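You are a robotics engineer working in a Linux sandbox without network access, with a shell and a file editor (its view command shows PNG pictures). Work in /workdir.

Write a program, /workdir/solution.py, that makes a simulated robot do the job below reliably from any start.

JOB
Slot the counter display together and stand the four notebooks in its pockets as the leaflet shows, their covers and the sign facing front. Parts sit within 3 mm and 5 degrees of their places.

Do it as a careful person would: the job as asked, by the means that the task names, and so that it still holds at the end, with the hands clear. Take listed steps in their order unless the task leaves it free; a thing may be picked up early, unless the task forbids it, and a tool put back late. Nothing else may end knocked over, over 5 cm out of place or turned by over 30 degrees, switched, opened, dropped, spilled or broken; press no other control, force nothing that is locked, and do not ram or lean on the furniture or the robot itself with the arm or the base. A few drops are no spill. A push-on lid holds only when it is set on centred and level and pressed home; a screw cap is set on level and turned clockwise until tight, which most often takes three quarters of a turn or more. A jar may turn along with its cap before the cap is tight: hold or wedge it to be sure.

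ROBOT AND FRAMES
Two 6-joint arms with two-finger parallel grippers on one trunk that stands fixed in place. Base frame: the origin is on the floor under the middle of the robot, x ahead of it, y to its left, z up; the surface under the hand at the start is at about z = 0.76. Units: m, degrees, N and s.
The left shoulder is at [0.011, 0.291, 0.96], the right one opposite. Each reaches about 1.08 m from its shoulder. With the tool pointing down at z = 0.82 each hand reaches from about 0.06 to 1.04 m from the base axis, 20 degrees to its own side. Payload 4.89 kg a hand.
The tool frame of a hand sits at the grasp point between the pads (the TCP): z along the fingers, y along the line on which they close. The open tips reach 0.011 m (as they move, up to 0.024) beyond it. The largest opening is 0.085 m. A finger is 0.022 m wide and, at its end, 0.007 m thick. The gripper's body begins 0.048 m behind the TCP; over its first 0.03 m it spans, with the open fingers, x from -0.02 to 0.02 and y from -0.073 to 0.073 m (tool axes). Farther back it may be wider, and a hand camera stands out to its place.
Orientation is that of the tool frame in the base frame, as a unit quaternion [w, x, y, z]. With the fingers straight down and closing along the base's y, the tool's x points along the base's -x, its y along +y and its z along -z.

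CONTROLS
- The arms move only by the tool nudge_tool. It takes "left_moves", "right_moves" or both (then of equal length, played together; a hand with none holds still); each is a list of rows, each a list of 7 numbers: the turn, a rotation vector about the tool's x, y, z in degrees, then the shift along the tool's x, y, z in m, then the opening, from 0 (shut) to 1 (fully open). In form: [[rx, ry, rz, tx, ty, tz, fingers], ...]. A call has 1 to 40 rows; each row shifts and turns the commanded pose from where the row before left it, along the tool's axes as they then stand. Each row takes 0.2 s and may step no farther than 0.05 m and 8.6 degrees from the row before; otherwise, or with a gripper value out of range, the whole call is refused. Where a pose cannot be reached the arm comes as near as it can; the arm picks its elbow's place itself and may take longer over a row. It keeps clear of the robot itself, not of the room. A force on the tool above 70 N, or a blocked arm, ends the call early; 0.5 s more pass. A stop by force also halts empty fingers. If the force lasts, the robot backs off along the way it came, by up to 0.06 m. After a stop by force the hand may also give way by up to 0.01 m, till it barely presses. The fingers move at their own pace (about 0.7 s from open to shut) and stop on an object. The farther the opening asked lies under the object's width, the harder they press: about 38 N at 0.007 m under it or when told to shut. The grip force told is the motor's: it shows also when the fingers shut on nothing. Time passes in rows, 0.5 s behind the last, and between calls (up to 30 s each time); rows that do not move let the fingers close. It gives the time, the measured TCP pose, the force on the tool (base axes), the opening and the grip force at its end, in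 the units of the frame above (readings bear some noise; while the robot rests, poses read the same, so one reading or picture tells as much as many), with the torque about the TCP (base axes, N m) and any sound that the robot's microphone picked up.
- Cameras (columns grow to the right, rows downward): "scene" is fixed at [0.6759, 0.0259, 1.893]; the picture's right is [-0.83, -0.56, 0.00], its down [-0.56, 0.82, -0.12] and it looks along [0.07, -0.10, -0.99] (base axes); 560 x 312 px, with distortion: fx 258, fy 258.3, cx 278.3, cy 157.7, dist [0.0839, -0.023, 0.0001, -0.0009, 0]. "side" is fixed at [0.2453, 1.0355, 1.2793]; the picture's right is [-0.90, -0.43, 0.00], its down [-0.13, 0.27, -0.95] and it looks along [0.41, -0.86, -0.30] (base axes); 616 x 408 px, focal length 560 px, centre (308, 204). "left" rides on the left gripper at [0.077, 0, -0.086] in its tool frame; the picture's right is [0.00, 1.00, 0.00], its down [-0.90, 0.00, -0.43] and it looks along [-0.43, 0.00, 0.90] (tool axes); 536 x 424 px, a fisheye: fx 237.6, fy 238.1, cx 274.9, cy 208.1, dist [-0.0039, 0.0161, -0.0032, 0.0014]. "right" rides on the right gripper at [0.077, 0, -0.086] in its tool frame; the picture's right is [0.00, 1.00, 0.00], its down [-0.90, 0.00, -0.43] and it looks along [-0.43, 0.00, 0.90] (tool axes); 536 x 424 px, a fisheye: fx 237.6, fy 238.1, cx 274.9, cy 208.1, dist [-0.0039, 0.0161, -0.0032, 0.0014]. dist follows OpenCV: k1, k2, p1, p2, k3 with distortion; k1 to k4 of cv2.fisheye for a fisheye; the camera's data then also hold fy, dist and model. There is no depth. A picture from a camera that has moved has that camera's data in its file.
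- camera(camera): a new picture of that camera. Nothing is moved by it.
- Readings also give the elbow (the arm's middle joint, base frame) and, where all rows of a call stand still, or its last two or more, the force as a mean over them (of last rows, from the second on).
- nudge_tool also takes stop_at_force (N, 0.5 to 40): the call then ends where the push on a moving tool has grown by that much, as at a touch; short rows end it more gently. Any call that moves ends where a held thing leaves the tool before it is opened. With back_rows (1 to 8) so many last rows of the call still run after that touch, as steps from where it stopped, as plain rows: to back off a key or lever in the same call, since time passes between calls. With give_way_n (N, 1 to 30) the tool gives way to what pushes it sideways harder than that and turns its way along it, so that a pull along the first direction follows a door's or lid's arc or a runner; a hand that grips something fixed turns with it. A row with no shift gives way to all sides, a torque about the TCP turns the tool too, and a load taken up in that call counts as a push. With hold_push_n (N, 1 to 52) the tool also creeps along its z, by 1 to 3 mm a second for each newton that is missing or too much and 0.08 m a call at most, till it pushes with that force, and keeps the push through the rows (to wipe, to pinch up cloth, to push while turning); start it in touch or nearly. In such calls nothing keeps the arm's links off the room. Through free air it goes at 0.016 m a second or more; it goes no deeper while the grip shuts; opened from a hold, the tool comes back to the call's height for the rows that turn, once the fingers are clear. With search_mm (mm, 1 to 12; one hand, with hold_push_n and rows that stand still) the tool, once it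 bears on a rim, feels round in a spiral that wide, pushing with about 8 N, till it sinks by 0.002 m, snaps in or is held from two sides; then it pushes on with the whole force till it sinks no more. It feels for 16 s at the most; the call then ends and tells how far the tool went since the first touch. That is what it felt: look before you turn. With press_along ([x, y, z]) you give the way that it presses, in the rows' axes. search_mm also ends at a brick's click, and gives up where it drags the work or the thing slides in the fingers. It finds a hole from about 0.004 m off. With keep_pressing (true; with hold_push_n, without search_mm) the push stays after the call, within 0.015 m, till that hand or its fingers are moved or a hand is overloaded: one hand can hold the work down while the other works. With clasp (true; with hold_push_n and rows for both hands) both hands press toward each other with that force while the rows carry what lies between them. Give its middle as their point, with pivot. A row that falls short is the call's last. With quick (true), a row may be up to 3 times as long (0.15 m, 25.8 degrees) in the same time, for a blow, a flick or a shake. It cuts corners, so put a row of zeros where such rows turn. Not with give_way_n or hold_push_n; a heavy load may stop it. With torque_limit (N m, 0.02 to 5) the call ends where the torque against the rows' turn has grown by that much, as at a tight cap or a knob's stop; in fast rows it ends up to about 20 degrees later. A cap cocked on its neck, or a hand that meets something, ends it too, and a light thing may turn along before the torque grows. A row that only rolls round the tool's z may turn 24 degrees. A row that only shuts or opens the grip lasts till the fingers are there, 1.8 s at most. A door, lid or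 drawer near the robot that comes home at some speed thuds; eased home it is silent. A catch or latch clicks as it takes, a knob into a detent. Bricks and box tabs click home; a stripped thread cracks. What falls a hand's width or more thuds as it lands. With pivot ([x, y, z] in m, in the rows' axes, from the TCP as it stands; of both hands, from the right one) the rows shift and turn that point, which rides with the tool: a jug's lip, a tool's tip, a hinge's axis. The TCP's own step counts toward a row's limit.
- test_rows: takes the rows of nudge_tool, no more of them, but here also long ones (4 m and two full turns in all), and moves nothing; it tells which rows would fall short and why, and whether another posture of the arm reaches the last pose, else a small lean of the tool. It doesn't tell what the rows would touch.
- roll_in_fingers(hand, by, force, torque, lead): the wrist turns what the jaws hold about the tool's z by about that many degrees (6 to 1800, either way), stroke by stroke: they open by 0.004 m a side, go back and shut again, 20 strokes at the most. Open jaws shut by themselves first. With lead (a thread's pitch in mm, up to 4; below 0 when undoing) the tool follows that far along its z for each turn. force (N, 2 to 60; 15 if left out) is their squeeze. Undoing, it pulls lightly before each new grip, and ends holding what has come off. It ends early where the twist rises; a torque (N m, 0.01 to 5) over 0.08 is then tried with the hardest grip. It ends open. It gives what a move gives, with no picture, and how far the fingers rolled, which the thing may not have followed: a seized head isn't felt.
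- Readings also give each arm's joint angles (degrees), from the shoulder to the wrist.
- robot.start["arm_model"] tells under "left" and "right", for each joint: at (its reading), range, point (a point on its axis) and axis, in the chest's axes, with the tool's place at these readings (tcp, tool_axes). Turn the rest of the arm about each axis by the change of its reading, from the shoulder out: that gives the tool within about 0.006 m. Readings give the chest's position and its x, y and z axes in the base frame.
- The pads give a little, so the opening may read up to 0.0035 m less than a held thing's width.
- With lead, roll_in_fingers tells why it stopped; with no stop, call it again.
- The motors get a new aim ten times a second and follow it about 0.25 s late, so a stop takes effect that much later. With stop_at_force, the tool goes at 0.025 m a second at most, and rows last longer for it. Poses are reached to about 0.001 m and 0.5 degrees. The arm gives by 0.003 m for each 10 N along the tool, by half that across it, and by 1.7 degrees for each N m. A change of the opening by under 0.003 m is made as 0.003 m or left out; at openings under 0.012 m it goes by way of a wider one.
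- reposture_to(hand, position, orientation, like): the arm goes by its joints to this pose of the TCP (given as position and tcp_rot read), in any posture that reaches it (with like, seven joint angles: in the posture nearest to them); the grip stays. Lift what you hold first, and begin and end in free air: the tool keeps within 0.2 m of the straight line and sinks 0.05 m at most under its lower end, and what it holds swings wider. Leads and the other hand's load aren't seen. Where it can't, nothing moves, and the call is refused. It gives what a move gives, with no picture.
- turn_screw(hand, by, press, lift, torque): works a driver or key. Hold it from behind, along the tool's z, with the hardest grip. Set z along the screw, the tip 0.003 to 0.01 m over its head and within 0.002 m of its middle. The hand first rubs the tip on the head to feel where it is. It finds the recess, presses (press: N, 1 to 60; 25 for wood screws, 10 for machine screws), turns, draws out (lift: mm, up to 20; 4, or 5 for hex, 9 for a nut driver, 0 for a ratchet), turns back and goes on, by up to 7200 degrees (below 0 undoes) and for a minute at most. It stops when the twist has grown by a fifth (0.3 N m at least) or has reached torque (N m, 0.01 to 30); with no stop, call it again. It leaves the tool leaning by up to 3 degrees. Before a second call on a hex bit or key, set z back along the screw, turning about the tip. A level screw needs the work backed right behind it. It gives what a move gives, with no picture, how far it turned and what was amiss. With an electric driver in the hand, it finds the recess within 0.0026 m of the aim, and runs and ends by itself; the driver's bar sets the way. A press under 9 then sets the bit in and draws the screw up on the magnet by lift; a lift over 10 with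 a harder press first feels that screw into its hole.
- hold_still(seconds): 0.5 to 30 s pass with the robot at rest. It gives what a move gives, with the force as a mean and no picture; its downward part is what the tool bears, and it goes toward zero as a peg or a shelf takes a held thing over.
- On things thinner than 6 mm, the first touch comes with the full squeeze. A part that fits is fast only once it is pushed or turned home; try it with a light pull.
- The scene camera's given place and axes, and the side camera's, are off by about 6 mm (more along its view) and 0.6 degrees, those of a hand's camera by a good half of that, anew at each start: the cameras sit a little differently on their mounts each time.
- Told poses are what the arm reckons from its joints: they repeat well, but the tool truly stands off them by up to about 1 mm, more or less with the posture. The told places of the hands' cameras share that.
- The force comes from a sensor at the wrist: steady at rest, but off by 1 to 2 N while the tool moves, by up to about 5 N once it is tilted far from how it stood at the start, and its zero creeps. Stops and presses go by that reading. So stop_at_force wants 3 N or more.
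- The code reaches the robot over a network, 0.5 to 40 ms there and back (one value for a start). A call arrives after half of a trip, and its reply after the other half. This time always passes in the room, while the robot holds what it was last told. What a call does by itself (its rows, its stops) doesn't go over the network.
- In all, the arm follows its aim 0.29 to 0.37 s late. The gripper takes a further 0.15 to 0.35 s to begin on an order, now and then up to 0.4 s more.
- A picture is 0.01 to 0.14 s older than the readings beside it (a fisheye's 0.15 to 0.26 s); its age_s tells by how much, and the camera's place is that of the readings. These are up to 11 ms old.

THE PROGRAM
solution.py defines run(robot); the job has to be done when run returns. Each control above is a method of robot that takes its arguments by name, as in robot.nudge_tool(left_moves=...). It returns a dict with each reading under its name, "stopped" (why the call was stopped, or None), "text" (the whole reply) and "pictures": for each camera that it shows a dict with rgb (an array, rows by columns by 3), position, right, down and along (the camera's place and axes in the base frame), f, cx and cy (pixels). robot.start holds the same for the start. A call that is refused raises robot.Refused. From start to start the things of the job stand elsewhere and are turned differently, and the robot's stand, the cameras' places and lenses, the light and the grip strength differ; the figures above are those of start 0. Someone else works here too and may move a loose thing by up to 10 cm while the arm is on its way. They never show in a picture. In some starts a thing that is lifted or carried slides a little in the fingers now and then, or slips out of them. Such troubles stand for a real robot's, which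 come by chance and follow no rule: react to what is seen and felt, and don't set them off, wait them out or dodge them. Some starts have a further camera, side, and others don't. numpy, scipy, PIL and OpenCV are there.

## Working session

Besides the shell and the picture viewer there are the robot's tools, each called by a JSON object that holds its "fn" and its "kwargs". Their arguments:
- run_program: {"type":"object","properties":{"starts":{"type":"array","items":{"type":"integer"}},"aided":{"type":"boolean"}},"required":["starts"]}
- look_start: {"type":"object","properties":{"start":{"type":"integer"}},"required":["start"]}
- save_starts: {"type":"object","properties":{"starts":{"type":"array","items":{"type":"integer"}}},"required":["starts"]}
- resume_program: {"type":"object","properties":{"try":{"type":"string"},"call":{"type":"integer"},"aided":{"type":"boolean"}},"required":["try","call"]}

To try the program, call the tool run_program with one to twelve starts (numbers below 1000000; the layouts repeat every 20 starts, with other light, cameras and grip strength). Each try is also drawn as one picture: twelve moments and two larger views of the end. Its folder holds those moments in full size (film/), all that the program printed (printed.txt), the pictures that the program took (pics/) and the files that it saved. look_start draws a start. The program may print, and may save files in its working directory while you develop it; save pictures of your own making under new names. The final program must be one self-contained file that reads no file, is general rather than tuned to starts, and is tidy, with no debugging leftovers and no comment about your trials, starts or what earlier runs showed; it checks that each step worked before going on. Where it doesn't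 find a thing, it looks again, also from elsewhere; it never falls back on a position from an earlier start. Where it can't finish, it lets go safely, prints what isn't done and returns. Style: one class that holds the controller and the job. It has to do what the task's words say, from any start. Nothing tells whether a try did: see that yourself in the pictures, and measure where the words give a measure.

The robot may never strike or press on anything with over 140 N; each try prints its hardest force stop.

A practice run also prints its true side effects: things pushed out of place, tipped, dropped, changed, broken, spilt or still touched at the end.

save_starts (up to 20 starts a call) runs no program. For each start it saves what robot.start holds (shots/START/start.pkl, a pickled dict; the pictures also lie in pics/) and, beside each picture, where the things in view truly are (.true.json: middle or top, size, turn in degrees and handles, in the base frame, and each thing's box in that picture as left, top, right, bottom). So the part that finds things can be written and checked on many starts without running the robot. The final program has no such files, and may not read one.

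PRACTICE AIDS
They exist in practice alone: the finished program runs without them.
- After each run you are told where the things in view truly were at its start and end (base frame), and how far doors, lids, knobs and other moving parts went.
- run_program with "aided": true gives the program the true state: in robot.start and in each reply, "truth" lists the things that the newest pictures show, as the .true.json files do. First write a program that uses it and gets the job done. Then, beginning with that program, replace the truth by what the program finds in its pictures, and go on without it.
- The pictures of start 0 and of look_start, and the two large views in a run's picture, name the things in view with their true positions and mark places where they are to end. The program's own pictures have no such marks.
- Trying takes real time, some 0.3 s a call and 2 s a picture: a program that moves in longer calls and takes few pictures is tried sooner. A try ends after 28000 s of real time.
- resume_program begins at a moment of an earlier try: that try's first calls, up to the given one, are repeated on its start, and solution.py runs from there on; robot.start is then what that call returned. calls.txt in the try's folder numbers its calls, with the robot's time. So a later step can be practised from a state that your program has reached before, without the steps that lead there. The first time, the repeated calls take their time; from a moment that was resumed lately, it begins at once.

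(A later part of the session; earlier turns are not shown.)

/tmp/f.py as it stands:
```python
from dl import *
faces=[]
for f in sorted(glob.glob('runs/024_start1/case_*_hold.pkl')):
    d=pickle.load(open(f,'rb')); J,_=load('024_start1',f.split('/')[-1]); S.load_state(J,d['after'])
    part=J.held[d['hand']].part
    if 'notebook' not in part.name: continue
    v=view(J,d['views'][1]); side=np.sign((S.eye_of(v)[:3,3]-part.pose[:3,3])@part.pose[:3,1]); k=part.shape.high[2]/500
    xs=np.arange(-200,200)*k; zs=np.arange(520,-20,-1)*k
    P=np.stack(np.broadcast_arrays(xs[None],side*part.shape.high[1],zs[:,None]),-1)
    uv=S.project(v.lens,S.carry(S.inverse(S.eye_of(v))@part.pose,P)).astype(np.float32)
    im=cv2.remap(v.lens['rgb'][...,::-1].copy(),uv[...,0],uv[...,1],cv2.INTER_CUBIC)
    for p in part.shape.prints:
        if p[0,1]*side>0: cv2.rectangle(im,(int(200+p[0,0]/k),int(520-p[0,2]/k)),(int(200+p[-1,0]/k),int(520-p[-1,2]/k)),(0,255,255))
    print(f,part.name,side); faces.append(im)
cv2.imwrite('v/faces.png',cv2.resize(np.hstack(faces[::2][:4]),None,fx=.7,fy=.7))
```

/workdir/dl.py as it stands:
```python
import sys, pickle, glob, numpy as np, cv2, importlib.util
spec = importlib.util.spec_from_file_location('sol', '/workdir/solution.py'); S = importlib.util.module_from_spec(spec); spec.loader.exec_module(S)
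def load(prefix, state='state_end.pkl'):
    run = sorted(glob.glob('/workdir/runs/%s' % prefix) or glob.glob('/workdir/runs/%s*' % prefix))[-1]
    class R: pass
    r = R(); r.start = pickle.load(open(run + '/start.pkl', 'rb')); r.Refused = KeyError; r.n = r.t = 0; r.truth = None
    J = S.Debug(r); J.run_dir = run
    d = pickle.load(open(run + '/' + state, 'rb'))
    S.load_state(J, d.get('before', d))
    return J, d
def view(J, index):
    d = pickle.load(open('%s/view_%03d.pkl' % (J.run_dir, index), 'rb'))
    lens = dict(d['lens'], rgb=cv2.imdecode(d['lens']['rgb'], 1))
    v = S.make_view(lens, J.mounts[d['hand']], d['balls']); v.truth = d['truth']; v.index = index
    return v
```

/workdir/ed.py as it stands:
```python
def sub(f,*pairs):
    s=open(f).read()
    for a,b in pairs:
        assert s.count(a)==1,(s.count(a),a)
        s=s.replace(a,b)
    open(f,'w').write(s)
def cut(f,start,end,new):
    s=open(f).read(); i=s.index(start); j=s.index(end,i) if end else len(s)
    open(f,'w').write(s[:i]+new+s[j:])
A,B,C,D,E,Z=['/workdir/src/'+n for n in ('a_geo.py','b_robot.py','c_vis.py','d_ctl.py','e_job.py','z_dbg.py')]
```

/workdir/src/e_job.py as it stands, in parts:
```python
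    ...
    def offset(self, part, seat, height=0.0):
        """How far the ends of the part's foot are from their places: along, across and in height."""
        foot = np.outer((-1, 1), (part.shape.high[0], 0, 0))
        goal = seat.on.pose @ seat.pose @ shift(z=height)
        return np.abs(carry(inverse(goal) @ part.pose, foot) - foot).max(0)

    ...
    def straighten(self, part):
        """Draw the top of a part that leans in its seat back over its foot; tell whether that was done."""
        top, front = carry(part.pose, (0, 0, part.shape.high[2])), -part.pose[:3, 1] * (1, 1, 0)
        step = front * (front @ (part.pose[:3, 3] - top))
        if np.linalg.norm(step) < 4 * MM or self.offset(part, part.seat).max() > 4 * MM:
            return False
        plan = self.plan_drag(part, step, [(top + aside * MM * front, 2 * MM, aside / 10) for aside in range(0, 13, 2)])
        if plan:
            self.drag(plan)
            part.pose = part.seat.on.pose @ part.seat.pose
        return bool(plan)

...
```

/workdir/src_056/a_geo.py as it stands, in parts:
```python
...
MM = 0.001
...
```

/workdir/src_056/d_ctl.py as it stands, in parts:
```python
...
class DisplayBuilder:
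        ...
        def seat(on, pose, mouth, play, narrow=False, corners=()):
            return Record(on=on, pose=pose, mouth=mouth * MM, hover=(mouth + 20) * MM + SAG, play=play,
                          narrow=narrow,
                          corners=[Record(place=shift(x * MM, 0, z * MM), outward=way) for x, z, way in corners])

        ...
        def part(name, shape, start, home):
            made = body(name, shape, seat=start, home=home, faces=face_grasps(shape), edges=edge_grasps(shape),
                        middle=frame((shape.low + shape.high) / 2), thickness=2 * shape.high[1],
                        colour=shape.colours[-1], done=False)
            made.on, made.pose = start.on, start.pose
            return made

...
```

```bash
cd /workdir && python3 - <<'E'
from ed import *
sub(E,('''        if np.linalg.norm(step) < 4 * MM or self.offset(part, part.seat).max() > 4 * MM:''','''        if part.seat.narrow or np.linalg.norm(step) < 4 * MM or self.offset(part, part.seat).max() > 4 * MM:'''),
('''"""Draw the top of a part that leans in its seat back over its foot; tell whether that was done."""''','''"""Draw the top of a part that leans in a wide seat back over its foot; tell whether that was done."""'''))
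E
for f in x20 x21 x22 x23 x24 x25 x26 x31 x40 x42; do echo "== $f"; head -12 $f.py | cut -c1-150; done; grep -l 'MOVED' runs/*/log.txt | head -20; grep -h 'MOVED' runs/*/log.txt | cut -c1-170 | head -30
```

```text
== x20
def run(robot):
    J = resumed(robot, '013_start8', 'state_488.pkl')
    try:
        hand = 'left'
        part = J.held[hand].part
        seat = part.home
        J.travel(hand, J.over(hand, seat, seat.hover))
        J.post_watch(hand, seat)
        J.align(hand, seat)
        goal = seat.on.pose @ seat.pose
        for c in J.parts[:6]:
            J.log(c.name, mmdeg(inverse(c.seat.on.pose @ c.seat.pose) @ c.pose))
== x21
def poll(J, word, near, cam='right'):
    J.robot.camera(camera=cam)
    T = [t for t in J.robot.truth if word in t['name'] and 'holder' not in t['name']]
    t = min(T, key=lambda t: np.linalg.norm(np.subtract(t['centre'], near)))
    J.log('truth', t)
    return t

def run(robot):
    J = resumed(robot, '015_start1', 'state_047.pkl')
    try:
        hand = 'right'
        part = J.parts[0]
== x22
def poll(J, word=''):
    J.robot.camera(camera='scene')
    T = J.robot.truth
    if not any('low' in t['name'] for t in T):
        J.robot.camera(camera='right'); T = J.robot.truth
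    B = J.base.pose[:3, 3]
    out = []
    for t in T:
        if np.linalg.norm(np.subtract(t['centre'][:2], B[:2])) < 0.125:
            out.append('%s %s t%s %s' % (t['name'].split()[0][:4] if 'cheek' not in t['name'] else 'ch', np.round((np.array(t['centre']) - (0.8, 0.07,
    J.log('   TRUTH', word, ' | '.join(out))

== x23
def survey_drop(J, part, spot):
    J.bodies = [b for b in J.bodies if b is not part]
    s, n = dump_state(J), J.npic
    for hand, yaw, lean in (('right', 0, 15), ('right', 80, -15), ('left', -80, -15), ('left', 0, -25)):
        J.park(OTHER[hand])
        J.look_at(hand, np.r_[spot[:2], TABLE + 0.05], turn('z', yaw) @ turn('y', lean) @ DOWN, 0.34)
    J.case('trace', s, views=list(range(n + 1, J.npic + 1)), body=part.name, spot=spot)
    J.log('case', J.ncase, [t for t in J.robot.truth if part.name.split()[-1] in t['name'] and 'holder' not in t['name']])
    pickle.dump(dump_state(J), open('state_%03d.pkl' % J.robot.n, 'wb'))

def run(robot):
    pickle.dump({k: v for k, v in robot.start.items()}, open('start.pkl', 'wb'))
== x24
TESTS = (('left cheek', -0.12, -0.1, 10, 15), ('medium panel', -0.25, 0.1, 10, -20), ('tall panel', -0.2, 0.0, 10, 20), ('sign', -0.2, 0.0, 0, 20))

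def run(robot):
    pickle.dump({k: v for k, v in robot.start.items()}, open('start.pkl', 'wb'))
    J = Debug(Spy(robot))
    try:
        J.prepare()
        P = {p.name: p for p in J.parts}
        for name, x, y, yaw, tilt in TESTS:
            part = P[name]
            J.pick(part, part.home)
            hand = J.holding()
== x25
def show(J, word):
    J.robot.camera(camera='scene')
    T = J.robot.truth
    B = [t for t in T if t['name'] == 'display base'] or [J.robot.known['display base']]
    c = np.array(B[0]['centre'])
    J.log('!!!', word, 'base', np.round(c*1000), '|'.join('%s %s t%s %s' % (t['name'].split()[0][:4], [round(v * 1000) for v in (t['centre'] - c * (1,


def run(robot):
    J = resumed(robot, '028_start37', 'state_270.pkl')
    try:
        part = J.panels[2]
== x26
def run(robot):
    r = robot.hold_still(seconds=0.5)
    print({k: v for k, v in r.items() if 'position' in k or 'force' in k})
    for c in ('left', 'right', 'scene'):
        r = robot.camera(camera=c)
        print(c, [t for t in r['truth'] if 'low' in t['name']])
== x31
def run(robot):
    J = resumed(robot, '038_start100', 'case_035_hold.pkl')
    J.reading = robot.start
    J.aim = {h: J.tool(h) for h in HANDS}
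    part = J.held['left'].part
    part.pose = J.tool('left') @ J.held['left'].pose
    try:
        J.measure_hold('left', part.home)
        hold = J.held['left']
        J.log('turned', apart(hold.grasp, inverse(hold.pose)))
        pickle.dump(dump_state(J), open('state_000.pkl', 'wb'))
        J.persist(J.move, part, part.home)
== x40
def run(robot):
    J = resumed(robot, '043_start107', 'case_028_hold.pkl')
    hand = J.holding(); part = J.held[hand].part; seat = part.home
    def show(tag):
        r = J.robot.camera(camera='right')
        J.log(tag, 'h %.1f' % (J.height(part, seat) / MM), 'F', J.force(hand))
        for t in J.robot.truth:
            if 'cheek' in t['name'] and 'holder' not in t['name'] or 'low' in t['name'] or 'base' in t['name']:
                J.log('    ', t['name'], np.array(t['centre']) / MM, t.get('tilt'), t['yaw'], t['foot_top_z'])
    J.enter(hand, seat)
    J.sway_down(hand, seat)
    show('swayed')
== x42
def run(robot):
    J = resumed(robot, '047_start114', 'case_010_seated.pkl')
    part = [p for p in J.parts if 'purple' in p.name][0]
    pose = part.pose
    def show(tag, hand):
        J.robot.camera(camera='scene')
        t = [t for t in J.robot.truth if 'purple' in t['name']]
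        J.log(tag, 'tool', J.tool(hand)[:3, 3] / MM, 'F', J.force(hand), t and (t[0]['centre'], t[0].get('tilt'), t[0]['foot_top_z']))
    def drag(plan):
        hand, shares = plan.hand, np.clip(np.linspace(-0.1, 1.1, 36), 0, 1)
        J.park(OTHER[hand])
        J.touch_down(hand, plan.start, 0.0)
runs/015_start10/log.txt
runs/015_start4/log.txt
runs/019_start4/log.txt
runs/023_start9/log.txt
runs/028_start37/log.txt
runs/030_start41/log.txt
runs/043_start107/log.txt
[283  676s] ### MOVED display base [0.8, 0.021, 0.785] -90.0 -> [0.822, 0.085, 0.805] -36.0
[285  681s] ### MOVED display base [0.822, 0.085, 0.805] -36.0 -> [0.821, 0.087, 0.785] -36.0
[286  683s] ### MOVED display base [0.821, 0.087, 0.785] -36.0 -> [0.819, 0.088, 0.805] -35.0
[287  686s] ### MOVED display base [0.819, 0.088, 0.805] -35.0 -> [0.819, -0.072, 0.8] -35.0
[288  689s] ### MOVED display base [0.819, -0.072, 0.8] -35.0 -> [0.819, -0.072, 0.785] -35.0
[289  690s] ### MOVED display base [0.819, -0.072, 0.785] -35.0 -> [0.818, -0.071, 0.806] -35.0
[290  693s] ### MOVED display base [0.818, -0.071, 0.806] -35.0 -> [0.818, -0.068, 0.785] -35.0
[255  643s] ### MOVED display base [0.802, 0.07, 0.785] -90.0 -> [0.791, -0.011, 0.785] -112.0
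[255  643s] ### MOVED cheek holder [0.688, -0.141, 0.773] -101.0 -> [0.673, -0.17, 0.773] -109.0
[259  651s] ### MOVED display base [0.79, -0.014, 0.785] -113.0 -> [0.806, 0.016, 0.785] -106.0
[263  660s] ### MOVED display base [0.805, 0.016, 0.785] -105.0 -> [0.817, -0.009, 0.785] -113.0
[430 1093s] ### MOVED notebook holder [0.83, -0.42, 0.781] -141.0 -> [0.832, -0.408, 0.781] -137.0
[460 1160s] ### MOVED panel holder [0.7, 0.374, 0.775] -107.0 -> [0.665, 0.391, 0.775] -117.0
[325 1172s] ### MOVED display base [0.75, -0.03, 0.785] -90.0 -> [0.759, -0.03, 0.785] -94.0
[312  871s] ### MOVED display base [0.702, 0.12, 0.785] -90.0 -> [0.712, 0.118, 0.853] -91.0
[313  873s] ### MOVED display base [0.712, 0.118, 0.853] -91.0 -> [0.693, 0.118, 0.857] -91.0
[315  880s] ### MOVED display base [0.694, 0.118, 0.855] -90.0 -> [0.697, 0.118, 0.85] -90.0
[318  886s] ### MOVED display base [0.697, 0.118, 0.85] -90.0 -> [0.698, 0.119, 0.846] -89.0
[320  892s] ### MOVED display base [0.698, 0.119, 0.846] -89.0 -> [0.7, 0.12, 0.843] -90.0
[322  898s] ### MOVED display base [0.7, 0.12, 0.843] -90.0 -> [0.704, 0.121, 0.832] -88.0
[324  906s] ### MOVED display base [0.705, 0.121, 0.832] -88.0 -> [0.705, 0.122, 0.82] -87.0
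[329  918s] ### MOVED display base [0.705, 0.121, 0.82] -87.0 -> [0.705, 0.13, 0.785] -87.0
[335 1041s] ### MOVED display base [0.749, -0.03, 0.786] -90.0 -> [0.742, -0.029, 0.785] -90.0
[400 1276s] ### MOVED display base [0.745, -0.032, 0.785] -91.0 -> [0.732, -0.034, 0.787] -91.0
[401 1282s] ### MOVED display base [0.732, -0.034, 0.787] -91.0 -> [0.743, -0.026, 0.842] -81.0
[402 1284s] ### MOVED display base [0.743, -0.026, 0.842] -81.0 -> [0.761, -0.024, 0.8] -82.0
[424 1345s] ### MOVED display base [0.761, -0.025, 0.799] -82.0 -> [0.761, -0.026, 0.785] -82.0
[189  504s] ### MOVED display base [0.7, 0.12, 0.785] -90.0 -> [0.698, 0.12, 0.795] -90.0
[190  507s] ### MOVED display base [0.698, 0.12, 0.795] -90.0 -> [0.699, 0.121, 0.785] -90.0
```

```bash
cd /workdir && ls && wc -l src/*.py && cat build.py && cat x30.py
```

```text
bench.py
build.py
cal0.py
devlib.py
dl.py
e1.py
e2.py
e3.py
e4.py
e5.py
e6.py
e7.py
ed.py
faces.png
fit0.py
kin0.py
lg.sh
lib0.py
mount9.pkl
pics
recheck.py
rect0.py
replay.py
runs
shots
show.py
solution.py
src
src_013
src_015
src_017
src_020
src_026
src_028
src_031
src_036
src_043
src_046
src_056
start0
t_cal.py
t_cand.py
t_col.py
t_col2.py
t_cream.py
t_dbg1.py
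t_faces.py
t_find.py
t_h2.py
t_hall.py
t_hold.py
t_hunt.py
t_hunt2.py
t_ik.py
t_leaf.py
t_leaf2.py
t_mc.py
t_mem.py
t_mend.py
t_nb.py
t_nbs.py
t_np.py
t_p2.py
t_p3.py
t_p4.py
t_plan.py
t_pr.py
t_press.py
t_resc.py
t_seat.py
t_show.py
t_show2.py
t_sight.py
t_slide.py
t_stats.py
t_tipmap.py
t_tipwhy.py
t_top.py
t_tp.py
t_tr.py
t_warm.py
t_way.py
t_zoom.py
track.py
v
vis0.py
x1.py
x2.py
x20.py
x21.py
x22.py
x23.py
x24.py
x25.py
x26.py
x27.py
x27a.py
x3.py
x30.py
x31.py
x4.py
x40.py
x41.py
x42.py
x43.py
x44.py
zoom.py
   293 src/a_geo.py
   262 src/b_robot.py
   410 src/c_vis.py
   594 src/d_ctl.py
   814 src/e_job.py
   319 src/z_dbg.py
  2692 total
import sys,glob,pickle,os
core=''.join(open(f).read() for f in sorted(glob.glob('/workdir/src/[a-y]_*.py')))
if len(sys.argv)>1 and sys.argv[1]=='final': out=core
else:
    out=core+open('/workdir/src/z_dbg.py').read()
    if len(sys.argv)>1 and sys.argv[1]=='resume':
        run=os.path.basename(sorted(glob.glob('/workdir/runs/%s*'%sys.argv[2]))[-1])
        out+='\n\ndef run(robot):\n    J = resumed(robot, %r, %r)\n    J.prepare = lambda: None\n    guarded(J)\n'%(run,'state_%03d.pkl'%int(sys.argv[3]))
        print(run)
    elif len(sys.argv)>1: out+='\n\n'+open(sys.argv[1]).read()
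compile(out,'solution.py','exec'); open('/workdir/solution.py','w').write(out); print(len(out.splitlines()),'lines')
CHANCE = 0.45


class Dropper(Debug):
    fuse, phase = None, None

    def move(self, part, seat):
        if not hasattr(part, 'drawn') and seat is part.home:
            part.drawn = True
            self.fuse = self.rng.choice(['lift', 'carry', 'carry', 'hover']) if self.rng.random() < CHANCE else None
            self.share = dict(lift=self.rng.uniform(0.85, 1), carry=self.rng.uniform(0.1, 0.9), hover=self.rng.uniform(0.8, 1)).get(self.fuse)
        return super().move(part, seat)

    def lift(self, hand, rise, **options):
        self.phase = 'lift'
        super().lift(hand, rise, **options)

    def insert(self, hand, seat):
        self.phase = 'carry'
        super().insert(hand, seat)

    def send(self, paths, **options):
        hand, phase, self.phase = self.holding(), self.phase, None
        if self.fuse and hand in paths and phase == ('lift' if self.fuse == 'lift' else 'carry'):
            poses, part = paths[hand], self.held[hand].part
            k = max(1, int(self.share * (len(poses) - 2)))
            super().send({hand: poses[:k]}, **options)
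            self.log('!!! DROP', part.name, self.fuse, '%.2f' % self.share, (inverse(self.base.pose) @ part.pose @ part.middle)[:3, 3] / MM)
            self.fuse = None
            self.set_fingers(hand, 0.02)
            self.set_fingers(hand, 0.0)
            return 'a held thing left the tool'
        return super().send(paths, **options)

    def build(self):
        self.prepare()
        for part in self.parts:
            try:
                detour = self.plan_detour(part)
                if detour.mover:
                    self.persist(self.move, detour.mover, detour.seat)
                self.persist(self.move, part, part.home)
                part.done = True
            except self.troubles as trouble:
                self.log('!!! LOST', part.name, repr(trouble))
                self.withdraw()
                if part.on is not self.base and 'cheek' in part.name or 'base' in repr(trouble):
                    return
        if all(part.done for part in self.parts):
            self.settle()


def run(robot):
    pickle.dump({k: v for k, v in robot.start.items()}, open('start.pkl', 'wb'))
    J = Dropper(Spy(robot))
    J.rng = np.random.default_rng(int(abs(robot.start['pictures']['scene']['position'][0]) * 1e5))
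    guarded(J)
```

```bash
cd /workdir && cat src/d_ctl.py
```

```text
# ---------------------------------------------------------------- the controller and the job

CAMERA_AIM = unit(np.array([-0.3, 0.0, 0.95]))
LEAST_ROOM = 8.4 * MM
FAIR_MATCH = 0.45
GOOD_MATCH = 0.55
DETOUR_COST = 0.6
HAND_OVER_COST = 5
ATTEMPTS = 6
SAG = 0.025
LIFT = 0.11
TIPPED = 78
HEAVIEST_PART = 2.8
IN_PLANE = np.array([1, 0, 1, 0, 1, 0])
AIM_GAINS = np.repeat((0.6, 0.3), 3)
PARKED = {hand: shift(0.45, 0.36 * SIDE[hand], 1.12) @ DOWN for hand in HANDS}
NoWay = LookupError


class DisplayBuilder:
    """Drives both arms and builds the display. A step that fails raises RuntimeError."""

    def __init__(self, robot):
        self.robot = robot
        self.reading = robot.start
        self.troubles = (RuntimeError, NoWay, robot.Refused)
        chest = frame(robot.start["chest position"], np.array(robot.start["chest axes"]).T)
        self.arms = {hand: arm_geometry(robot.start["arm_model"][hand], chest) for hand in HANDS}
        self.aim = {hand: self.tool(hand) for hand in HANDS}
        self.opening = {hand: FULL_GAP for hand in HANDS}
        self.held = {hand: None for hand in HANDS}
        self.mounts = {hand: Record(pose=np.eye(4), on=None) for hand in HANDS}
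        self.cameras = {hand: inverse(self.tool(hand)) @ camera_pose(robot.start["pictures"][hand])
                        for hand in HANDS}
        self.poor_views = []
        self.chance = np.random.default_rng(0)
        self.table = TABLE
        self.bodies = []
        self.build_kit()

    def build_kit(self):
        """The base, the racks, and the parts with their seats in the racks and in the display.

        A seat has the part's pose in it, the height at which the part enters it, the play that
        the part has there, and whether its mouth has to be felt for. A snug seat also has the
        part's corners to press on: one for any hand, or one for the left and one for the right."""
        def body(name, shape, **more):
            return Record(name=name, shape=shape, on=None, pose=np.eye(4), support=0.0, **more)

        def seat(on, pose, mouth, play, narrow=False, corners=()):
            return Record(on=on, pose=pose, mouth=mouth * MM, hover=(mouth + 20) * MM + SAG, play=play,
                          narrow=narrow,
                          corners=[Record(place=shift(x * MM, 0, z * MM), outward=way) for x, z, way in corners])

        def rack(name, heading, half_width, half_length, height, rows, half_gap):
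            made = body(name, rack_shape(half_width, half_length, height, rows, half_gap), heading=heading)
            made.seats = [seat(made, shift(0, y * MM, RACK_FLOOR * MM), height - RACK_FLOOR,
                               spread((1.5, 0.3, 0.2), (1.2, 0.1, 0.2)), narrow=True) for y in rows]
            return made

        def part(name, shape, start, home):
            made = body(name, shape, seat=start, home=home, faces=face_grasps(shape), edges=edge_grasps(shape),
                        middle=frame((shape.low + shape.high) / 2), thickness=2 * shape.high[1],
                        colour=shape.colours[-1], done=False)
            made.on, made.pose = start.on, start.pose
            return made

        self.base = base = body("base", base_shape(), heading=0)
        self.leaflet = body("leaflet", leaflet_shape(), heading=0)
        self.racks = [rack("panel rack", -90, 85, 99, 30, (-75, -25, 25, 75), 2.5),
                      rack("notebook rack", -90, 50, 99, 43, (-75, -25, 25, 75), 4),
                      rack("cheek rack", 0, 33, 64, 26, (-40, 0, 40), 2.5)]
        panel_seats, notebook_seats, cheek_seats = (made.seats for made in self.racks)
        cheek, across, close = cheek_shape(), turn("z", -90), spread(0.3, (0.7, 0.2, 0.2))
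        cheeks = [part(name + " cheek", cheek, start,
                       seat(base, shift(0, y * MM, (BASE_TOP - TAB) * MM), TAB, close, narrow=True,
                            corners=[(14.4, 96, -1)]))
                  for name, start, y in zip(("left", "middle", "right"), cheek_seats[::-1], CHEEK_PLACES)]
        panels = [part(name, panel_shape(name), start,
                       seat(base, shift(CHEEK_SLOTS[name][0] * MM, 0, BASE_TOP * MM) @ across, mouth, close,
                            corners=[(112 * way, PANEL_HEIGHTS[name], way) for way in (-1, 1)]))
                  for name, start, mouth in zip(PANEL_HEIGHTS, panel_seats, (47, 59, 71, 80))]
        notebooks = {colour: part(colour + " notebook", notebook_shape(colour), start,
                                  seat(base, frame(np.array(POCKETS[colour]) * MM) @ across, mouth,
                                       spread((1.5, 1.5, 0.3), (2, 0.3, 1))))
                     for colour, start, mouth in zip(("green", "purple", "red", "orange"), notebook_seats,
                                                     (80, 75, 80, 75))}
        self.panels, self.notebooks = panels[:3], [notebooks[colour] for colour in POCKETS]
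        self.parts = cheeks + self.panels + self.notebooks + panels[3:]

    # ------------------------------------------------------------ readings

    def tool(self, hand):
        axes = Rotation.from_quat(np.roll(self.reading[hand + "_tcp_rot"], -1)).as_matrix()
        return frame(self.reading[hand + "_position"], axes)

    def joints(self, hand):
        return np.array(self.reading[hand + "_joint angles"])[self.arms[hand].used] * DEG

    def gap(self, hand):
        return float(np.clip(self.reading[hand + "_finger_gap"], 0, FULL_GAP))

    def force(self, hand):
        return np.array(self.reading[hand + "_ft_force"])

    def besides(self, part):
        return [body for body in self.bodies if body is not part]

    def holding(self):
        return next((hand for hand in HANDS if self.held[hand]), None)

    def robot_balls(self, hand, tool=None, gap=None):
        """Balls of an arm and its hand, as they stand or with the tool at another pose."""
        arm = self.arms[hand]
        joints = self.joints(hand)[None] if tool is None else solve_joints(arm, tool[None])[0]
        tool = self.tool(hand) if tool is None else tool
        balls = gripper_balls(round(self.gap(hand), 3) if gap is None else gap)
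        return np.concatenate([placed(tool, balls), forward(arm, joints)[1][0]])

    def in_the_way(self, hand, tool, gap):
        """The balls of the robot that may hide things from a hand's camera."""
        own = gripper_balls(round(gap, 3))
        own = placed(tool, own[own[:, 0] < 0.05])
        return np.concatenate([own + (0, 0, 0, MM), self.robot_balls(OTHER[hand]) + (0, 0, 0, 2 * MM)])

    def look(self, hand):
        picture = self.robot.camera(camera=hand)["pictures"][hand]
        return make_view(picture, self.mounts[hand], self.in_the_way(hand, self.tool(hand), self.gap(hand)))

    def imagine(self, hand, tool):
        """The view, without a picture, that an open hand would have from a pose."""
        return Record(lens=self.robot.start["pictures"][hand], told=tool @ self.cameras[hand],
                      mount=self.mounts[hand], slack=np.eye(4), balls=self.in_the_way(hand, tool, FULL_GAP))

    # ------------------------------------------------------------ motion

    def rows(self, hand, poses):
        """Rows that take a hand through poses. Shifts count in tenths of a mm; the rest is carried on."""
        rows, reached, opening = [], self.aim[hand], min(1.0, self.opening[hand] / FULL_GAP)
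        for pose in poses:
            step = to_step(inverse(reached) @ pose)
            step[:3] = step[:3].round(4)
            reached = reached @ to_pose(step)
            rows.append([float(value) for value in (*step[3:] / DEG, *step[:3], opening)])
        return rows

    def follow(self, hand, goal, at_rest):
        """Keep track of the robot's commanded pose, from which rows count, and of the held part."""
        stopped, tool = self.reading["stopped"], self.tool(hand)
        if stopped and "row's line" in stopped:
            way = unit(goal[:3, 3] - self.aim[hand][:3, 3])
            goal = frame(goal[:3, 3] + way * (way @ (tool - goal)[:3, 3]), goal[:3, :3])
        elif stopped:
            goal = tool
        elif at_rest:
            error = to_step(inverse(goal) @ tool)
            goal = goal @ to_pose(error * np.where(np.abs(error) > spread(2, 0.8), 1, AIM_GAINS))
        self.aim[hand] = goal
        if self.held[hand]:
            self.held[hand].part.pose = tool @ self.held[hand].pose

    def send(self, paths, **options):
        """Move each hand through its poses, one row each; give the reason if the robot stopped early."""
        count = max(map(len, paths.values()))
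        for first in range(0, count, 40):
            pieces = {hand: poses[first:first + 40] for hand, poses in paths.items()}
            moves = {hand + "_moves": self.rows(hand, poses) for hand, poses in pieces.items()}
            self.reading = self.robot.nudge_tool(**moves, **options)
            for hand, poses in pieces.items():
                self.follow(hand, poses[-1], first + 40 >= count)
            if self.reading["stopped"]:
                break
        return self.reading["stopped"]

    def lines(self, goals, step=0.02, rest=2, **options):
        """Move each hand straight to its goal."""
        distance, angle = np.max([apart(self.aim[hand], goal) for hand, goal in goals.items()], 0)
        count = int(np.ceil(max(distance / step, angle / 5, 1e-6)))
        shares = np.minimum(1, np.arange(1, count + rest + 1) / count)
        return self.send({hand: [between(self.aim[hand], goal, share) for share in shares]
                          for hand, goal in goals.items()}, **options)

    def line(self, hand, goal, step=0.02, rest=2, **options):
        return self.lines({hand: goal}, step, rest, **options)

    def set_fingers(self, hand, opening):
        if abs(opening - self.opening[hand]) > MM:
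            self.opening[hand] = opening
            self.send({hand: [self.aim[hand]] * 3})

    def clearances(self, hand, joints, gap, other, ignore=None):
        """For each set of joint angles, the distances from an arm to each body, the table, and the
        other arm's balls. A load counts too, with room to sag, unless it is the body to ignore."""
        tools, links = forward(self.arms[hand], joints)
        balls, hold = [placed(tools, gripper_balls(gap)), links], self.held[hand]
        if hold and hold.part is not ignore:
            load, ignore = placed(tools @ hold.pose, plate_balls(hold.part.shape, 2 * MM)), hold.part
            balls += [load, load[:, ::2] - (0, 0, SAG, 0)]
        balls = np.concatenate(balls, 1)
        return np.stack([body_clearance(balls, body) for body in self.besides(ignore)]
                        + [(balls[..., 2] - balls[..., 3]).min(1) - self.table, ball_clearance(balls, other) / 2], 1)

    def route(self, hand, goal, gap):
        """Joint angles of the corners of a free way from where the hand is to the goal.

        The way keeps a margin from everything, which may shrink toward an end that is tight."""
        arm, other = self.arms[hand], self.robot_balls(OTHER[hand])
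        poses = np.array([self.aim[hand], goal])
        ends = solve_joints(arm, poses)[0]
        at_ends = self.clearances(hand, ends, gap, other)
        at_ends -= 0.2 * np.abs(at_ends) + MM

        def free(joints):
            away = cdist(forward(arm, joints)[0][:, :3, 3], poses[:, :3, 3])
            needed = np.minimum(0.02, (at_ends + 0.08 * away[..., None]).min(1))
            return np.all(self.clearances(hand, joints, gap, other) >= needed, 1)

        def free_between(first, last):
            line = np.linspace(first, last, 2 + int(np.linalg.norm((first - last) * LEVERS) / 0.008))
            return free(line[len(line) // 8::4]).all() and free(line).all()

        def samples(count=60, chance=self.chance):
            for size in (0.5, 0.8, 1, 0.3) * 4:
                share = np.clip(chance.uniform(-0.5, 1.5, (count, 1)), 0, 1)
                tools = forward(arm, ends[0] + share * (ends[1] - ends[0]))[0]
                ways = chance.normal((-0.04, 0, 0.1), (0.1, 0.14, 0.07), (count, 3))
                tools[:, :3, 3] += size * ways * (chance.random((count, 3)) < (0.5, 0.5, 0.9))
                turns = size * chance.normal(0, 0.3, (count, 3)) * (chance.random((count, 1)) < 0.3)
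                joints, ease = solve_joints(arm, tools @ to_pose(np.c_[0 * turns, turns]))
                yield from joints[(ease > 8) & free(joints)]

        way = list(ends) if free_between(*ends) else find_way(*ends, samples(), free_between)
        if way is None:
            raise NoWay(f"the {hand} hand finds no free way")
        return way

    def travel(self, hand, goal, opening=None, **options):
        """Move round obstacles to a pose, slowing at the corners.

        The fingers open on the way, but they close only at its end."""
        opening = self.opening[hand] if opening is None else opening
        pace = 0.025 if self.held[hand] else 0.036
        for _ in range(3):
            distance, angle = apart(self.aim[hand], goal)
            if distance < 0.5 * MM and angle < 0.2:
                break
            corners = self.route(hand, goal, round(max(self.gap(hand), opening), 3))
            poses = []
            for first, last in zip(corners, corners[1:]):
                fine = forward(self.arms[hand], np.linspace(first, last, 9))[0]
                distance, angle = np.max(list(map(apart, fine[:-1], fine[1:])), 0) * 8
                count = int(max(distance / pace, angle / 6)) + 4
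                speeds = np.minimum(3, np.minimum(np.arange(count) + 0.5, count - 0.5 - np.arange(count)))
                shares = np.cumsum(speeds)[:, None] / speeds.sum()
                poses += list(forward(self.arms[hand], first + shares * (last - first))[0])
            self.opening[hand] = max(opening, self.opening[hand])
            stopped = self.send({hand: poses + [goal] * 3}, **options)
            self.check_hold(hand)
            if stopped:
                raise RuntimeError(f"the {hand} hand was stopped on its way: {stopped}")
        if apart(self.aim[hand], goal)[0] > 5 * MM:
            raise NoWay(f"the {hand} hand does not reach its goal")
        self.set_fingers(hand, opening)

    def park(self, hand):
        """Take a hand aside; if it is boxed in, the other one makes room first."""
        try:
            self.travel(hand, PARKED[hand])
        except NoWay:
            self.travel(OTHER[hand], PARKED[OTHER[hand]])
            self.travel(hand, PARKED[hand])

    def bears_on(self, hand, width):
        """Whether the shut fingers stand as far apart as a thing of that width keeps them."""
        return abs(self.gap(hand) - width) < (2.5 if width < 0.01 else 4.5) * MM

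    def check_hold(self, hand):
        hold = self.held[hand]
        if hold and self.gap(hand) < hold.width and not self.bears_on(hand, hold.width):
            self.held[hand] = None
            self.bodies = self.besides(hold.part)
< truncated lines 284-340 >
        pick = np.random.default_rng(0).permutation(pick)[:120]
        poses = np.tile(turn("z", body.heading), (len(spots), 1, 1))
        poses[:, :3, 3] = np.insert(spots, 2, TABLE, 1)
        rough = sum(look_up(view, view.tints, [view.names.index(c) for c in colours[pick]],
                            points[pick], poses).mean(1) for view in views)
        trials = []
        count, yaws = (10, around(28, 4)) if body is self.leaflet else (3, around(60, 12))
        for _ in range(count):
            centre = spots[rough.argmax()]
            rough = np.where(np.linalg.norm(spots - centre, axis=1) < 0.08, -1, rough)
            for yaw in yaws:
                relocate(body, shift(*centre, self.table) @ turn("z", body.heading + yaw), self.bodies)
                steps = lattice(around(0.048, 0.008), around(0.048, 0.008), [0], [0], [0], [0])
                trials.append((search(views, body, self.bodies, steps, coarse=True), body.pose))
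        results = []
        for _, pose in sorted(trials, key=lambda trial: -trial[0])[:5]:
            relocate(body, pose, self.bodies)
            self.shuffle(views, body, 0.012, 9, coarse=True)
            results.append((self.shuffle(views, body, 0.004, 3), body.pose))
        score, pose = max(results, key=lambda result: result[0])
        relocate(body, pose, self.bodies)
        return score

    def shuffle(self, views, body, reach, angle, coarse=False):
        """Search about the present place of a thing that stands on the table."""
        steps = lattice(around(reach, reach / 3), around(reach, reach / 3), [0], [0], [0],
                        around(angle, angle / 3) * DEG)
        return search(views, body, self.bodies, steps, coarse=coarse)

    def freedoms(self, body):
        """How far a thing on the table, and each part in it, may be from where it is expected."""
        heading = np.arctan2(body.pose[1, 0], body.pose[0, 0]) / DEG
        level = shift(*body.pose[:2, 3], self.table) @ turn("z", heading)
        return ([(body, spread((5, 5, 1), (0.15, 0.15, 3)), level)]
                + [(part, part.seat.play, part.seat.pose) for part in family(body, self.bodies)[1:]])

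    def match(self, views, members):
        return agreement(views, members, self.bodies, STILL).mean()

    def fit(self, views, holder, free, reaches):
        """Fit a holder and its parts to the edges; a part that does not fit may be leaning."""
        members = family(holder, self.bodies)
        refine(views, members, self.bodies, free, reaches)
        doubtful = [part for part in members[1:] if part.support < 0.5 and part.shape.high[2] > 0.1]
        for part in doubtful:
            part.pose = holder.pose @ part.seat.pose
            search(views, part, self.bodies, leans(3 * part.seat.play[3] / DEG), shift(z=0.01))
        if doubtful:
            refine(views, members, self.bodies, free, reaches)

    def locate(self, views, body):
        """Bring the place of the base or a rack up to date; tell whether the views show it."""
        members = family(body, self.bodies)
        before = [member.pose for member in members]
        for effort in range(3):
            if effort == 1:
                self.shuffle(views, body, 0.012, 6, coarse=True)
            elif effort == 2:
                self.find(views, body, near=body.pose[:3, 3])
            self.shuffle(views, body, 0.003, 0.9)
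            self.fit(views, body, self.freedoms(body), (3, 2, 1.5, 1.5))
            if self.match(views, members) > GOOD_MATCH:
                return True
            for member, pose in zip(members, before):
                member.pose = pose
        return False

    def survey(self):
        """Find the base and the racks from above, from further places if need be."""
        for hand in HANDS:
            start = self.aim[hand]
            self.line(hand, frame(np.r_[start[:2, 3], max(1.15, start[2, 3])], start[:3, :3]), 0.03, 0)
        missing = [self.base] + self.racks
        for x, y, lean in ((0.58, 0.24, -10), (0.65, 0.4, 0), (0.5, 0.15, -20)):
            for hand in HANDS:
                self.line(hand, shift(x, y * SIDE[hand], 1.15) @ turn("y", lean) @ DOWN, 0.03, 4)
            views = [self.look(hand) for hand in HANDS]
            for body in list(missing):
                members = family(body, self.parts)
                self.bodies += members
                if self.find(views, body) > FAIR_MATCH:
                    missing = [other for other in missing if other is not body]
                else:
                    del self.bodies[-len(members):]
            if not missing:
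                return views
        raise RuntimeError("not found: " + ", ".join(body.name for body in missing))

    def calibrate(self, hand):
        """Work out how the camera sits on the hand from several views of the base."""
        base, mount, views = self.base, self.mounts[hand], []
        side = SIDE[hand]
        for yaw, lean, tilt in ((0, 0, 0), (0, -35, 0), (-70 * side, -10, 0), (-20 * side, 0, -30 * side),
                                (0, 10, 20 * side), (60 * side, 0, 0)):
            wish = turn("z", yaw) @ turn("y", lean) @ turn("x", tilt) @ DOWN
            views.append(self.look_at(hand, carry(base.pose, (0, 0, BASE_TOP * MM)), wish, 0.22))
        self.shuffle(views, base, 0.009, 2, coarse=True)
        level = frame(np.r_[base.pose[:2, 3], TABLE], base.pose[:3, :3])
        free = [(mount, spread(4, 0.4), np.eye(4)), (base, spread((10, 10, 2), (0.1, 0.1, 2)), level)]
        refine(views, [base], self.bodies, free, (8, 6, 4, 3))
        free += [(view, spread(0.3, 0.05), np.eye(4)) for view in views]
        refine(views, [base], self.bodies, free, (2, 1.5, 1.5))
        if base.support < 0.5:
            mount.pose = np.eye(4)
            self.find(views[-1:], base, near=base.pose[:3, 3])
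            raise RuntimeError(f"the {hand} camera does not see the base clearly")
        self.table = base.pose[2, 3]
        self.park(hand)
        return views

    def fit_stray(self, views, part, play, reaches=(3, 2, 1.5, 1.5), scales=()):
        """Fit a part that is in no seat to the edges, after searches at the scales; give its match."""
        for scale in scales:
            search(views, part, self.bodies, jitter(self.chance, scale * play, 300), part.middle, scale > 0.3)
        refine(views, [part], self.bodies, [(part, play, part.pose)], reaches)
        return self.match(views, [part])

    def likelihood(self, views, part):
        """How well a fallen part matches the views, covers what has its colour, and rests on something."""
        others, skin = self.besides(part), part.shape.skin[::1 + len(part.shape.skin) // 200, 0]
        balls = placed(part.pose, plate_balls(part.shape, 0))
        rest = min([balls[:, 2].min() - self.table] + [body_clearance(balls, body) for body in others])
        return (self.match(views, [part]) - 15 * np.clip(abs(rest) - 3 * MM, 0, 0.02) - 120 * crossing(part, others)
                + 0.3 * evidence(views, part.colour, others, carry(part.pose, skin)).mean())

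    def shows(self, views, part):
        return agreement(views, [part], self.bodies, STILL).min() > FAIR_MATCH and part.support > FAIR_MATCH

    def rockings(self, views, part, pose, axis):
        """The poses that match best when a plate is rocked about one of its axes and moved across it."""
        steps, results = np.zeros((221, 6)), []
        steps[:, [1, 2 if axis == "x" else 0]] = lattice(around(0.032, 0.004), around(0.024, 0.004))
        for angle in around(72, 6):
            part.pose = pose @ part.middle @ turn(axis, angle) @ inverse(part.middle)
            results.append((search(views, part, self.bodies, steps, part.middle, coarse=True), part.pose))
        return [pose for _, pose in sorted(results, key=lambda result: -result[0])[:3]]

    def hunt(self, views, part, spot):
        """Search near a spot for a fallen part, which may lie in any way; tell whether it shows."""
        before, results = part.pose, []
        candidates = [*likely_poses(views, part, self.bodies, spot), *outlined_poses(views, part, spot)]
        self.bodies.append(part)

        def consider(pose, play, scales, favour=0.0):
            part.pose = pose
            self.fit_stray(views, part, play, scales=scales)
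            score = self.likelihood(views, part) + 0.25 * self.shows(views, part) + favour
            results.append(Record(score=score, pose=part.pose, play=play))
            results.sort(key=lambda result: -result.score)

        for pose, play in candidates:
            consider(pose, play, (1, 0.7, 0.5, 0.3), 0.03 * (play is FLAT_PLAY))
        fall = carry(before, part.shape.skin[:, 0])[:, 2].min() - self.table
        consider(shift(z=-fall) @ before, FREE_PLAY, (3, 2, 1, 0.5, 0.3))
        for seat in (part.seat, part.home):
            consider(seat.on.pose @ seat.pose, FREE_PLAY, (0.5, 0.3))
            part.pose = seat.on.pose @ seat.pose @ shift(z=0.04)
            search(views, part, self.bodies, slides(28, 40, 4, 32, 4), part.middle, coarse=True)
            consider(part.pose, FREE_PLAY, (0.5, 0.3))
            consider(seat.on.pose @ seat.pose, 2 * seat.play, (), 0.07)
        leaning = [result.pose for result in results if result.play is FREE_PLAY]
        for axis in "xz" if results[0].score < 1.25 else "":
            for pose in self.rockings(views, part, leaning[0], axis):
                consider(pose, FREE_PLAY, (0.5, 0.3))
        best, flipped = results[0], []
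        for flip in (np.eye(4), turn("x", 180), turn("y", 180), turn("z", 180)):
            part.pose = best.pose @ part.middle @ flip @ inverse(part.middle)
            score = self.fit_stray(views, part, best.play, (4, 3, 2, 1.5)) + print_match(views, part, self.bodies)
            flipped.append((score - apart(before, part.pose)[1] / 9000, part.pose))
        part.pose, part.play = max(flipped, key=lambda result: result[0])[1], best.play
        self.fit_stray(views, part, part.play, (1.5,))
        if self.shows(views, part) and self.likelihood(views, part) > 0.25:
            return True
        part.pose, self.bodies = before, self.besides(part)
        return False

    def sight(self, views, part):
        """Bring the place of a part that is in no seat up to date; tell whether the views show it."""
        before, play = part.pose, np.maximum(part.play, spread(1, 0.3))
        for scales in ((), (1, 0.7, 0.5, 0.3), (3, 2, 1.5, 1, 0.7, 0.5, 0.3)):
            match = self.fit_stray(views, part, play, (4, 3, 2, 1.5), scales)
            sunk = self.table - carry(part.pose, part.shape.skin[:, 0])[:, 2].min()
            if match > GOOD_MATCH and part.support > 0.5 and sunk < 3.5 * MM:
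                return True
            part.pose = before
        return False

    # ------------------------------------------------------------ choosing a grasp

    def stand_off(self, part, grasp):
        """The tool pose, in the part's frame, from which the open fingers slide onto it."""
        skin = carry(inverse(grasp), part.shape.skin[:, 0])
        depth = 0.024 - skin[np.abs(skin[:, 0]) < 0.016, 2].min(initial=0.024)
        return grasp @ shift(z=-depth - 0.012)

    def sweep(self, part, pose, grasp, rise):
        """Tool poses on the way onto a part at a pose, and up with it."""
        tool, stand_off = pose @ grasp, pose @ self.stand_off(part, grasp)
        return np.array([between(tool, stand_off, share) for share in (0, 0.25, 0.5, 1)]
                        + [shift(z=rise * share) @ tool for share in (0.3, 0.6, 1)])

    def choose_grasp(self, part, grasps, places, hands=HANDS, beside=NOWHERE, fits=None):
        """The hand and the grasp that serve best at all places, each a pose of the part and a rise.

        beside has balls, in the part's frame, that the hand has to keep off; fits is a further test."""
        poses, gap = grasps.poses, grasps.opening
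        stations = [station for pose, rise in places for station in (pose, shift(z=rise) @ pose)]
        from_above = np.all([(pose @ poses)[:, 2, 2] < 0.05 for pose, _ in places], 0)
        costs = []
        for hand in hands if len(poses) else ():
            solved = [solve_joints(self.arms[hand], station @ poses) for station in stations]
            ease = np.min([ease for _, ease in solved], 0)
            roll = np.max([np.abs(joints[:, 5]) for joints, _ in solved], 0)
            cost = grasps.costs + np.maximum(0, 35 - ease) / 25 + 0.03 * roll ** 2
            cost += 0.2 * (SIDE[hand] * (stations[0][1, 3] - stations[-1][1, 3]) < 0)
            costs += list(np.where((ease > 10) & from_above, cost, np.inf))
        order = np.argsort(costs)[:np.isfinite(costs).sum()]
        best = Record(cost=np.inf, hand=None)
        for first in range(0, len(order), 100):
            batch = order[first:first + 100]
            if costs[batch[0]] > best.cost:
                break
            local = placed(poses[batch % len(poses)], gripper_balls(gap))
            room = np.full(len(batch), 8 * MM)
            for pose, _ in places:
                balls = np.concatenate([carry(pose, local[..., :3]), local[..., 3:]], -1)
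                room = np.minimum(room, (balls[..., 2] - balls[..., 3]).min(1) - self.table)
                for body in self.besides(part):
                    if np.linalg.norm(body.pose[:2, 3] - pose[:2, 3]) < 0.45:
                        room = np.minimum(room, body_clearance(balls, body, 8 * MM))
            free = room > 3 * MM
            if free.any():
                room[free] = np.minimum(room[free], ball_clearance(local[free], beside, 0.016) / 2)
            for index, least in zip(batch, room):
                if least > 3 * MM and costs[index] + 60 * (8 * MM - least) < best.cost:
                    hand, grasp = hands[index // len(poses)], poses[index % len(poses)]
                    tools = np.concatenate([self.sweep(part, pose, grasp, rise) for pose, rise in places])
                    joints, ease = solve_joints(self.arms[hand], tools)
                    least = min(least, self.clearances(hand, joints, gap, NOWHERE, part).min())
                    cost = costs[index] + 60 * (8 * MM - least)
                    if least > 3 * MM and ease.min() > 10 and cost < best.cost and (not fits or fits(hand, grasp)):
                        best = Record(cost=cost, hand=hand, grasp=grasp, kind=grasps, final=False)
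        return best

    def plan_grasp(self, part, seat, pose=None, **limits):
        """The hand and the grasp that serve best where the part is and, if any does, in the seat too."""
        start = (part.pose if pose is None else pose, part.seat.hover if part.on else LIFT)
        plan = self.choose_grasp(part, part.faces, [start, (seat.on.pose @ seat.pose, seat.hover)], **limits)
        if plan.hand:
            plan.final = True
        else:
            plan = self.choose_grasp(part, part.faces, [start], **limits)
            plan.cost += HAND_OVER_COST
        return plan
```

```bash
cd /workdir && sed -n 280,345p src/d_ctl.py
```

```text
        hold = self.held[hand]
        if hold and self.gap(hand) < hold.width and not self.bears_on(hand, hold.width):
            self.held[hand] = None
            self.bodies = self.besides(hold.part)
            raise RuntimeError(f"the {hold.part.name} left the fingers")

    # ------------------------------------------------------------ looking

    def viewpoints(self, hand, target, cost, others):
        """Free tool poses whose camera looks at the target, the cheapest first.

        cost is given the tool poses, the directions from the target to the camera, and the
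        camera's distances. Places near a view that has just proved poor come late."""
        yaw, lean, side, distance = lattice(around(120, 15), np.arange(-60, 31, 10), around(45, 15),
                                            (0.19, 0.23, 0.28, 0.34)).T
        axes = Rotation.from_euler("ZYX", np.c_[yaw, lean, side], degrees=True).as_matrix()
        tools = np.tile(np.eye(4), (len(axes), 1, 1))
        tools[:, :3, :3] = axes @ DOWN[:3, :3]
        outward = -tools[:, :3, :3] @ CAMERA_AIM
        eyes = target + outward * distance[:, None]
        tools[:, :3, 3] = eyes - tools[:, :3, :3] @ self.cameras[hand][:3, 3]
        joints, ease = solve_joints(self.arms[hand], tools)
        costs = (cost(tools, outward, distance) + np.maximum(0, 30 - ease) / 60
                 + np.maximum(0, 65 * DEG - joints[:, 3]))
        for view in self.poor_views:
            costs += np.linalg.norm(eyes - view.told[:3, 3], axis=1) < 0.08
        for index in np.argsort(costs):
            if ease[index] > 15 and self.clearances(hand, joints[index][None], FULL_GAP, others).min() > 0.025:
                yield tools[index]

    def go_to_first(self, hand, poses):
        """Go, with open fingers, to the first of the poses that the hand finds a way to."""
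        for pose in islice(poses, 6):
            try:
                return self.travel(hand, pose, FULL_GAP)
            except NoWay:
                continue
        raise NoWay(f"the {hand} hand finds no place to look from")

    def look_at(self, hand, target, wish, distance):
        """Take a picture of a point, with the tool turned about as wished."""
        def cost(tools, _, distances):
            return turned(tools, wish) + 4 * np.abs(distances - distance)

        self.go_to_first(hand, self.viewpoints(hand, target, cost, self.robot_balls(OTHER[hand])))
        return self.look(hand)

    def find(self, views, body, near=None):
        """Search the table for the base or a rack with its parts; give how well it matches."""
        members = family(body, self.bodies)
        others = [other for other in self.bodies if all(other is not member for member in members)]
        spots = lattice(np.arange(0.45, 1.11, 0.015), np.arange(-0.7, 0.71, 0.015))
        if near is not None:
            spots = spots[np.linalg.norm(spots - near[:2], axis=1) < 0.2]
        for other in others:
            probes = np.insert(spots, 2, TABLE + 4 * MM, 1)
            local = carry(inverse(other.pose), probes)
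            spots = spots[np.min([solid_distance(block, local) for block in other.shape.solids], 0) > 0.015]
        points = np.concatenate([carry(inverse(body.pose) @ m.pose, m.shape.skin[:, 0]) for m in members])
        colours = np.concatenate([m.shape.colours for m in members])
        pick = np.nonzero(~np.isin(colours, ("white", "any")) & (points[:, 2] > 10 * MM))[0]
        pick = np.random.default_rng(0).permutation(pick)[:120]
        poses = np.tile(turn("z", body.heading), (len(spots), 1, 1))
        poses[:, :3, 3] = np.insert(spots, 2, TABLE, 1)
        rough = sum(look_up(view, view.tints, [view.names.index(c) for c in colours[pick]],
                            points[pick], poses).mean(1) for view in views)
```

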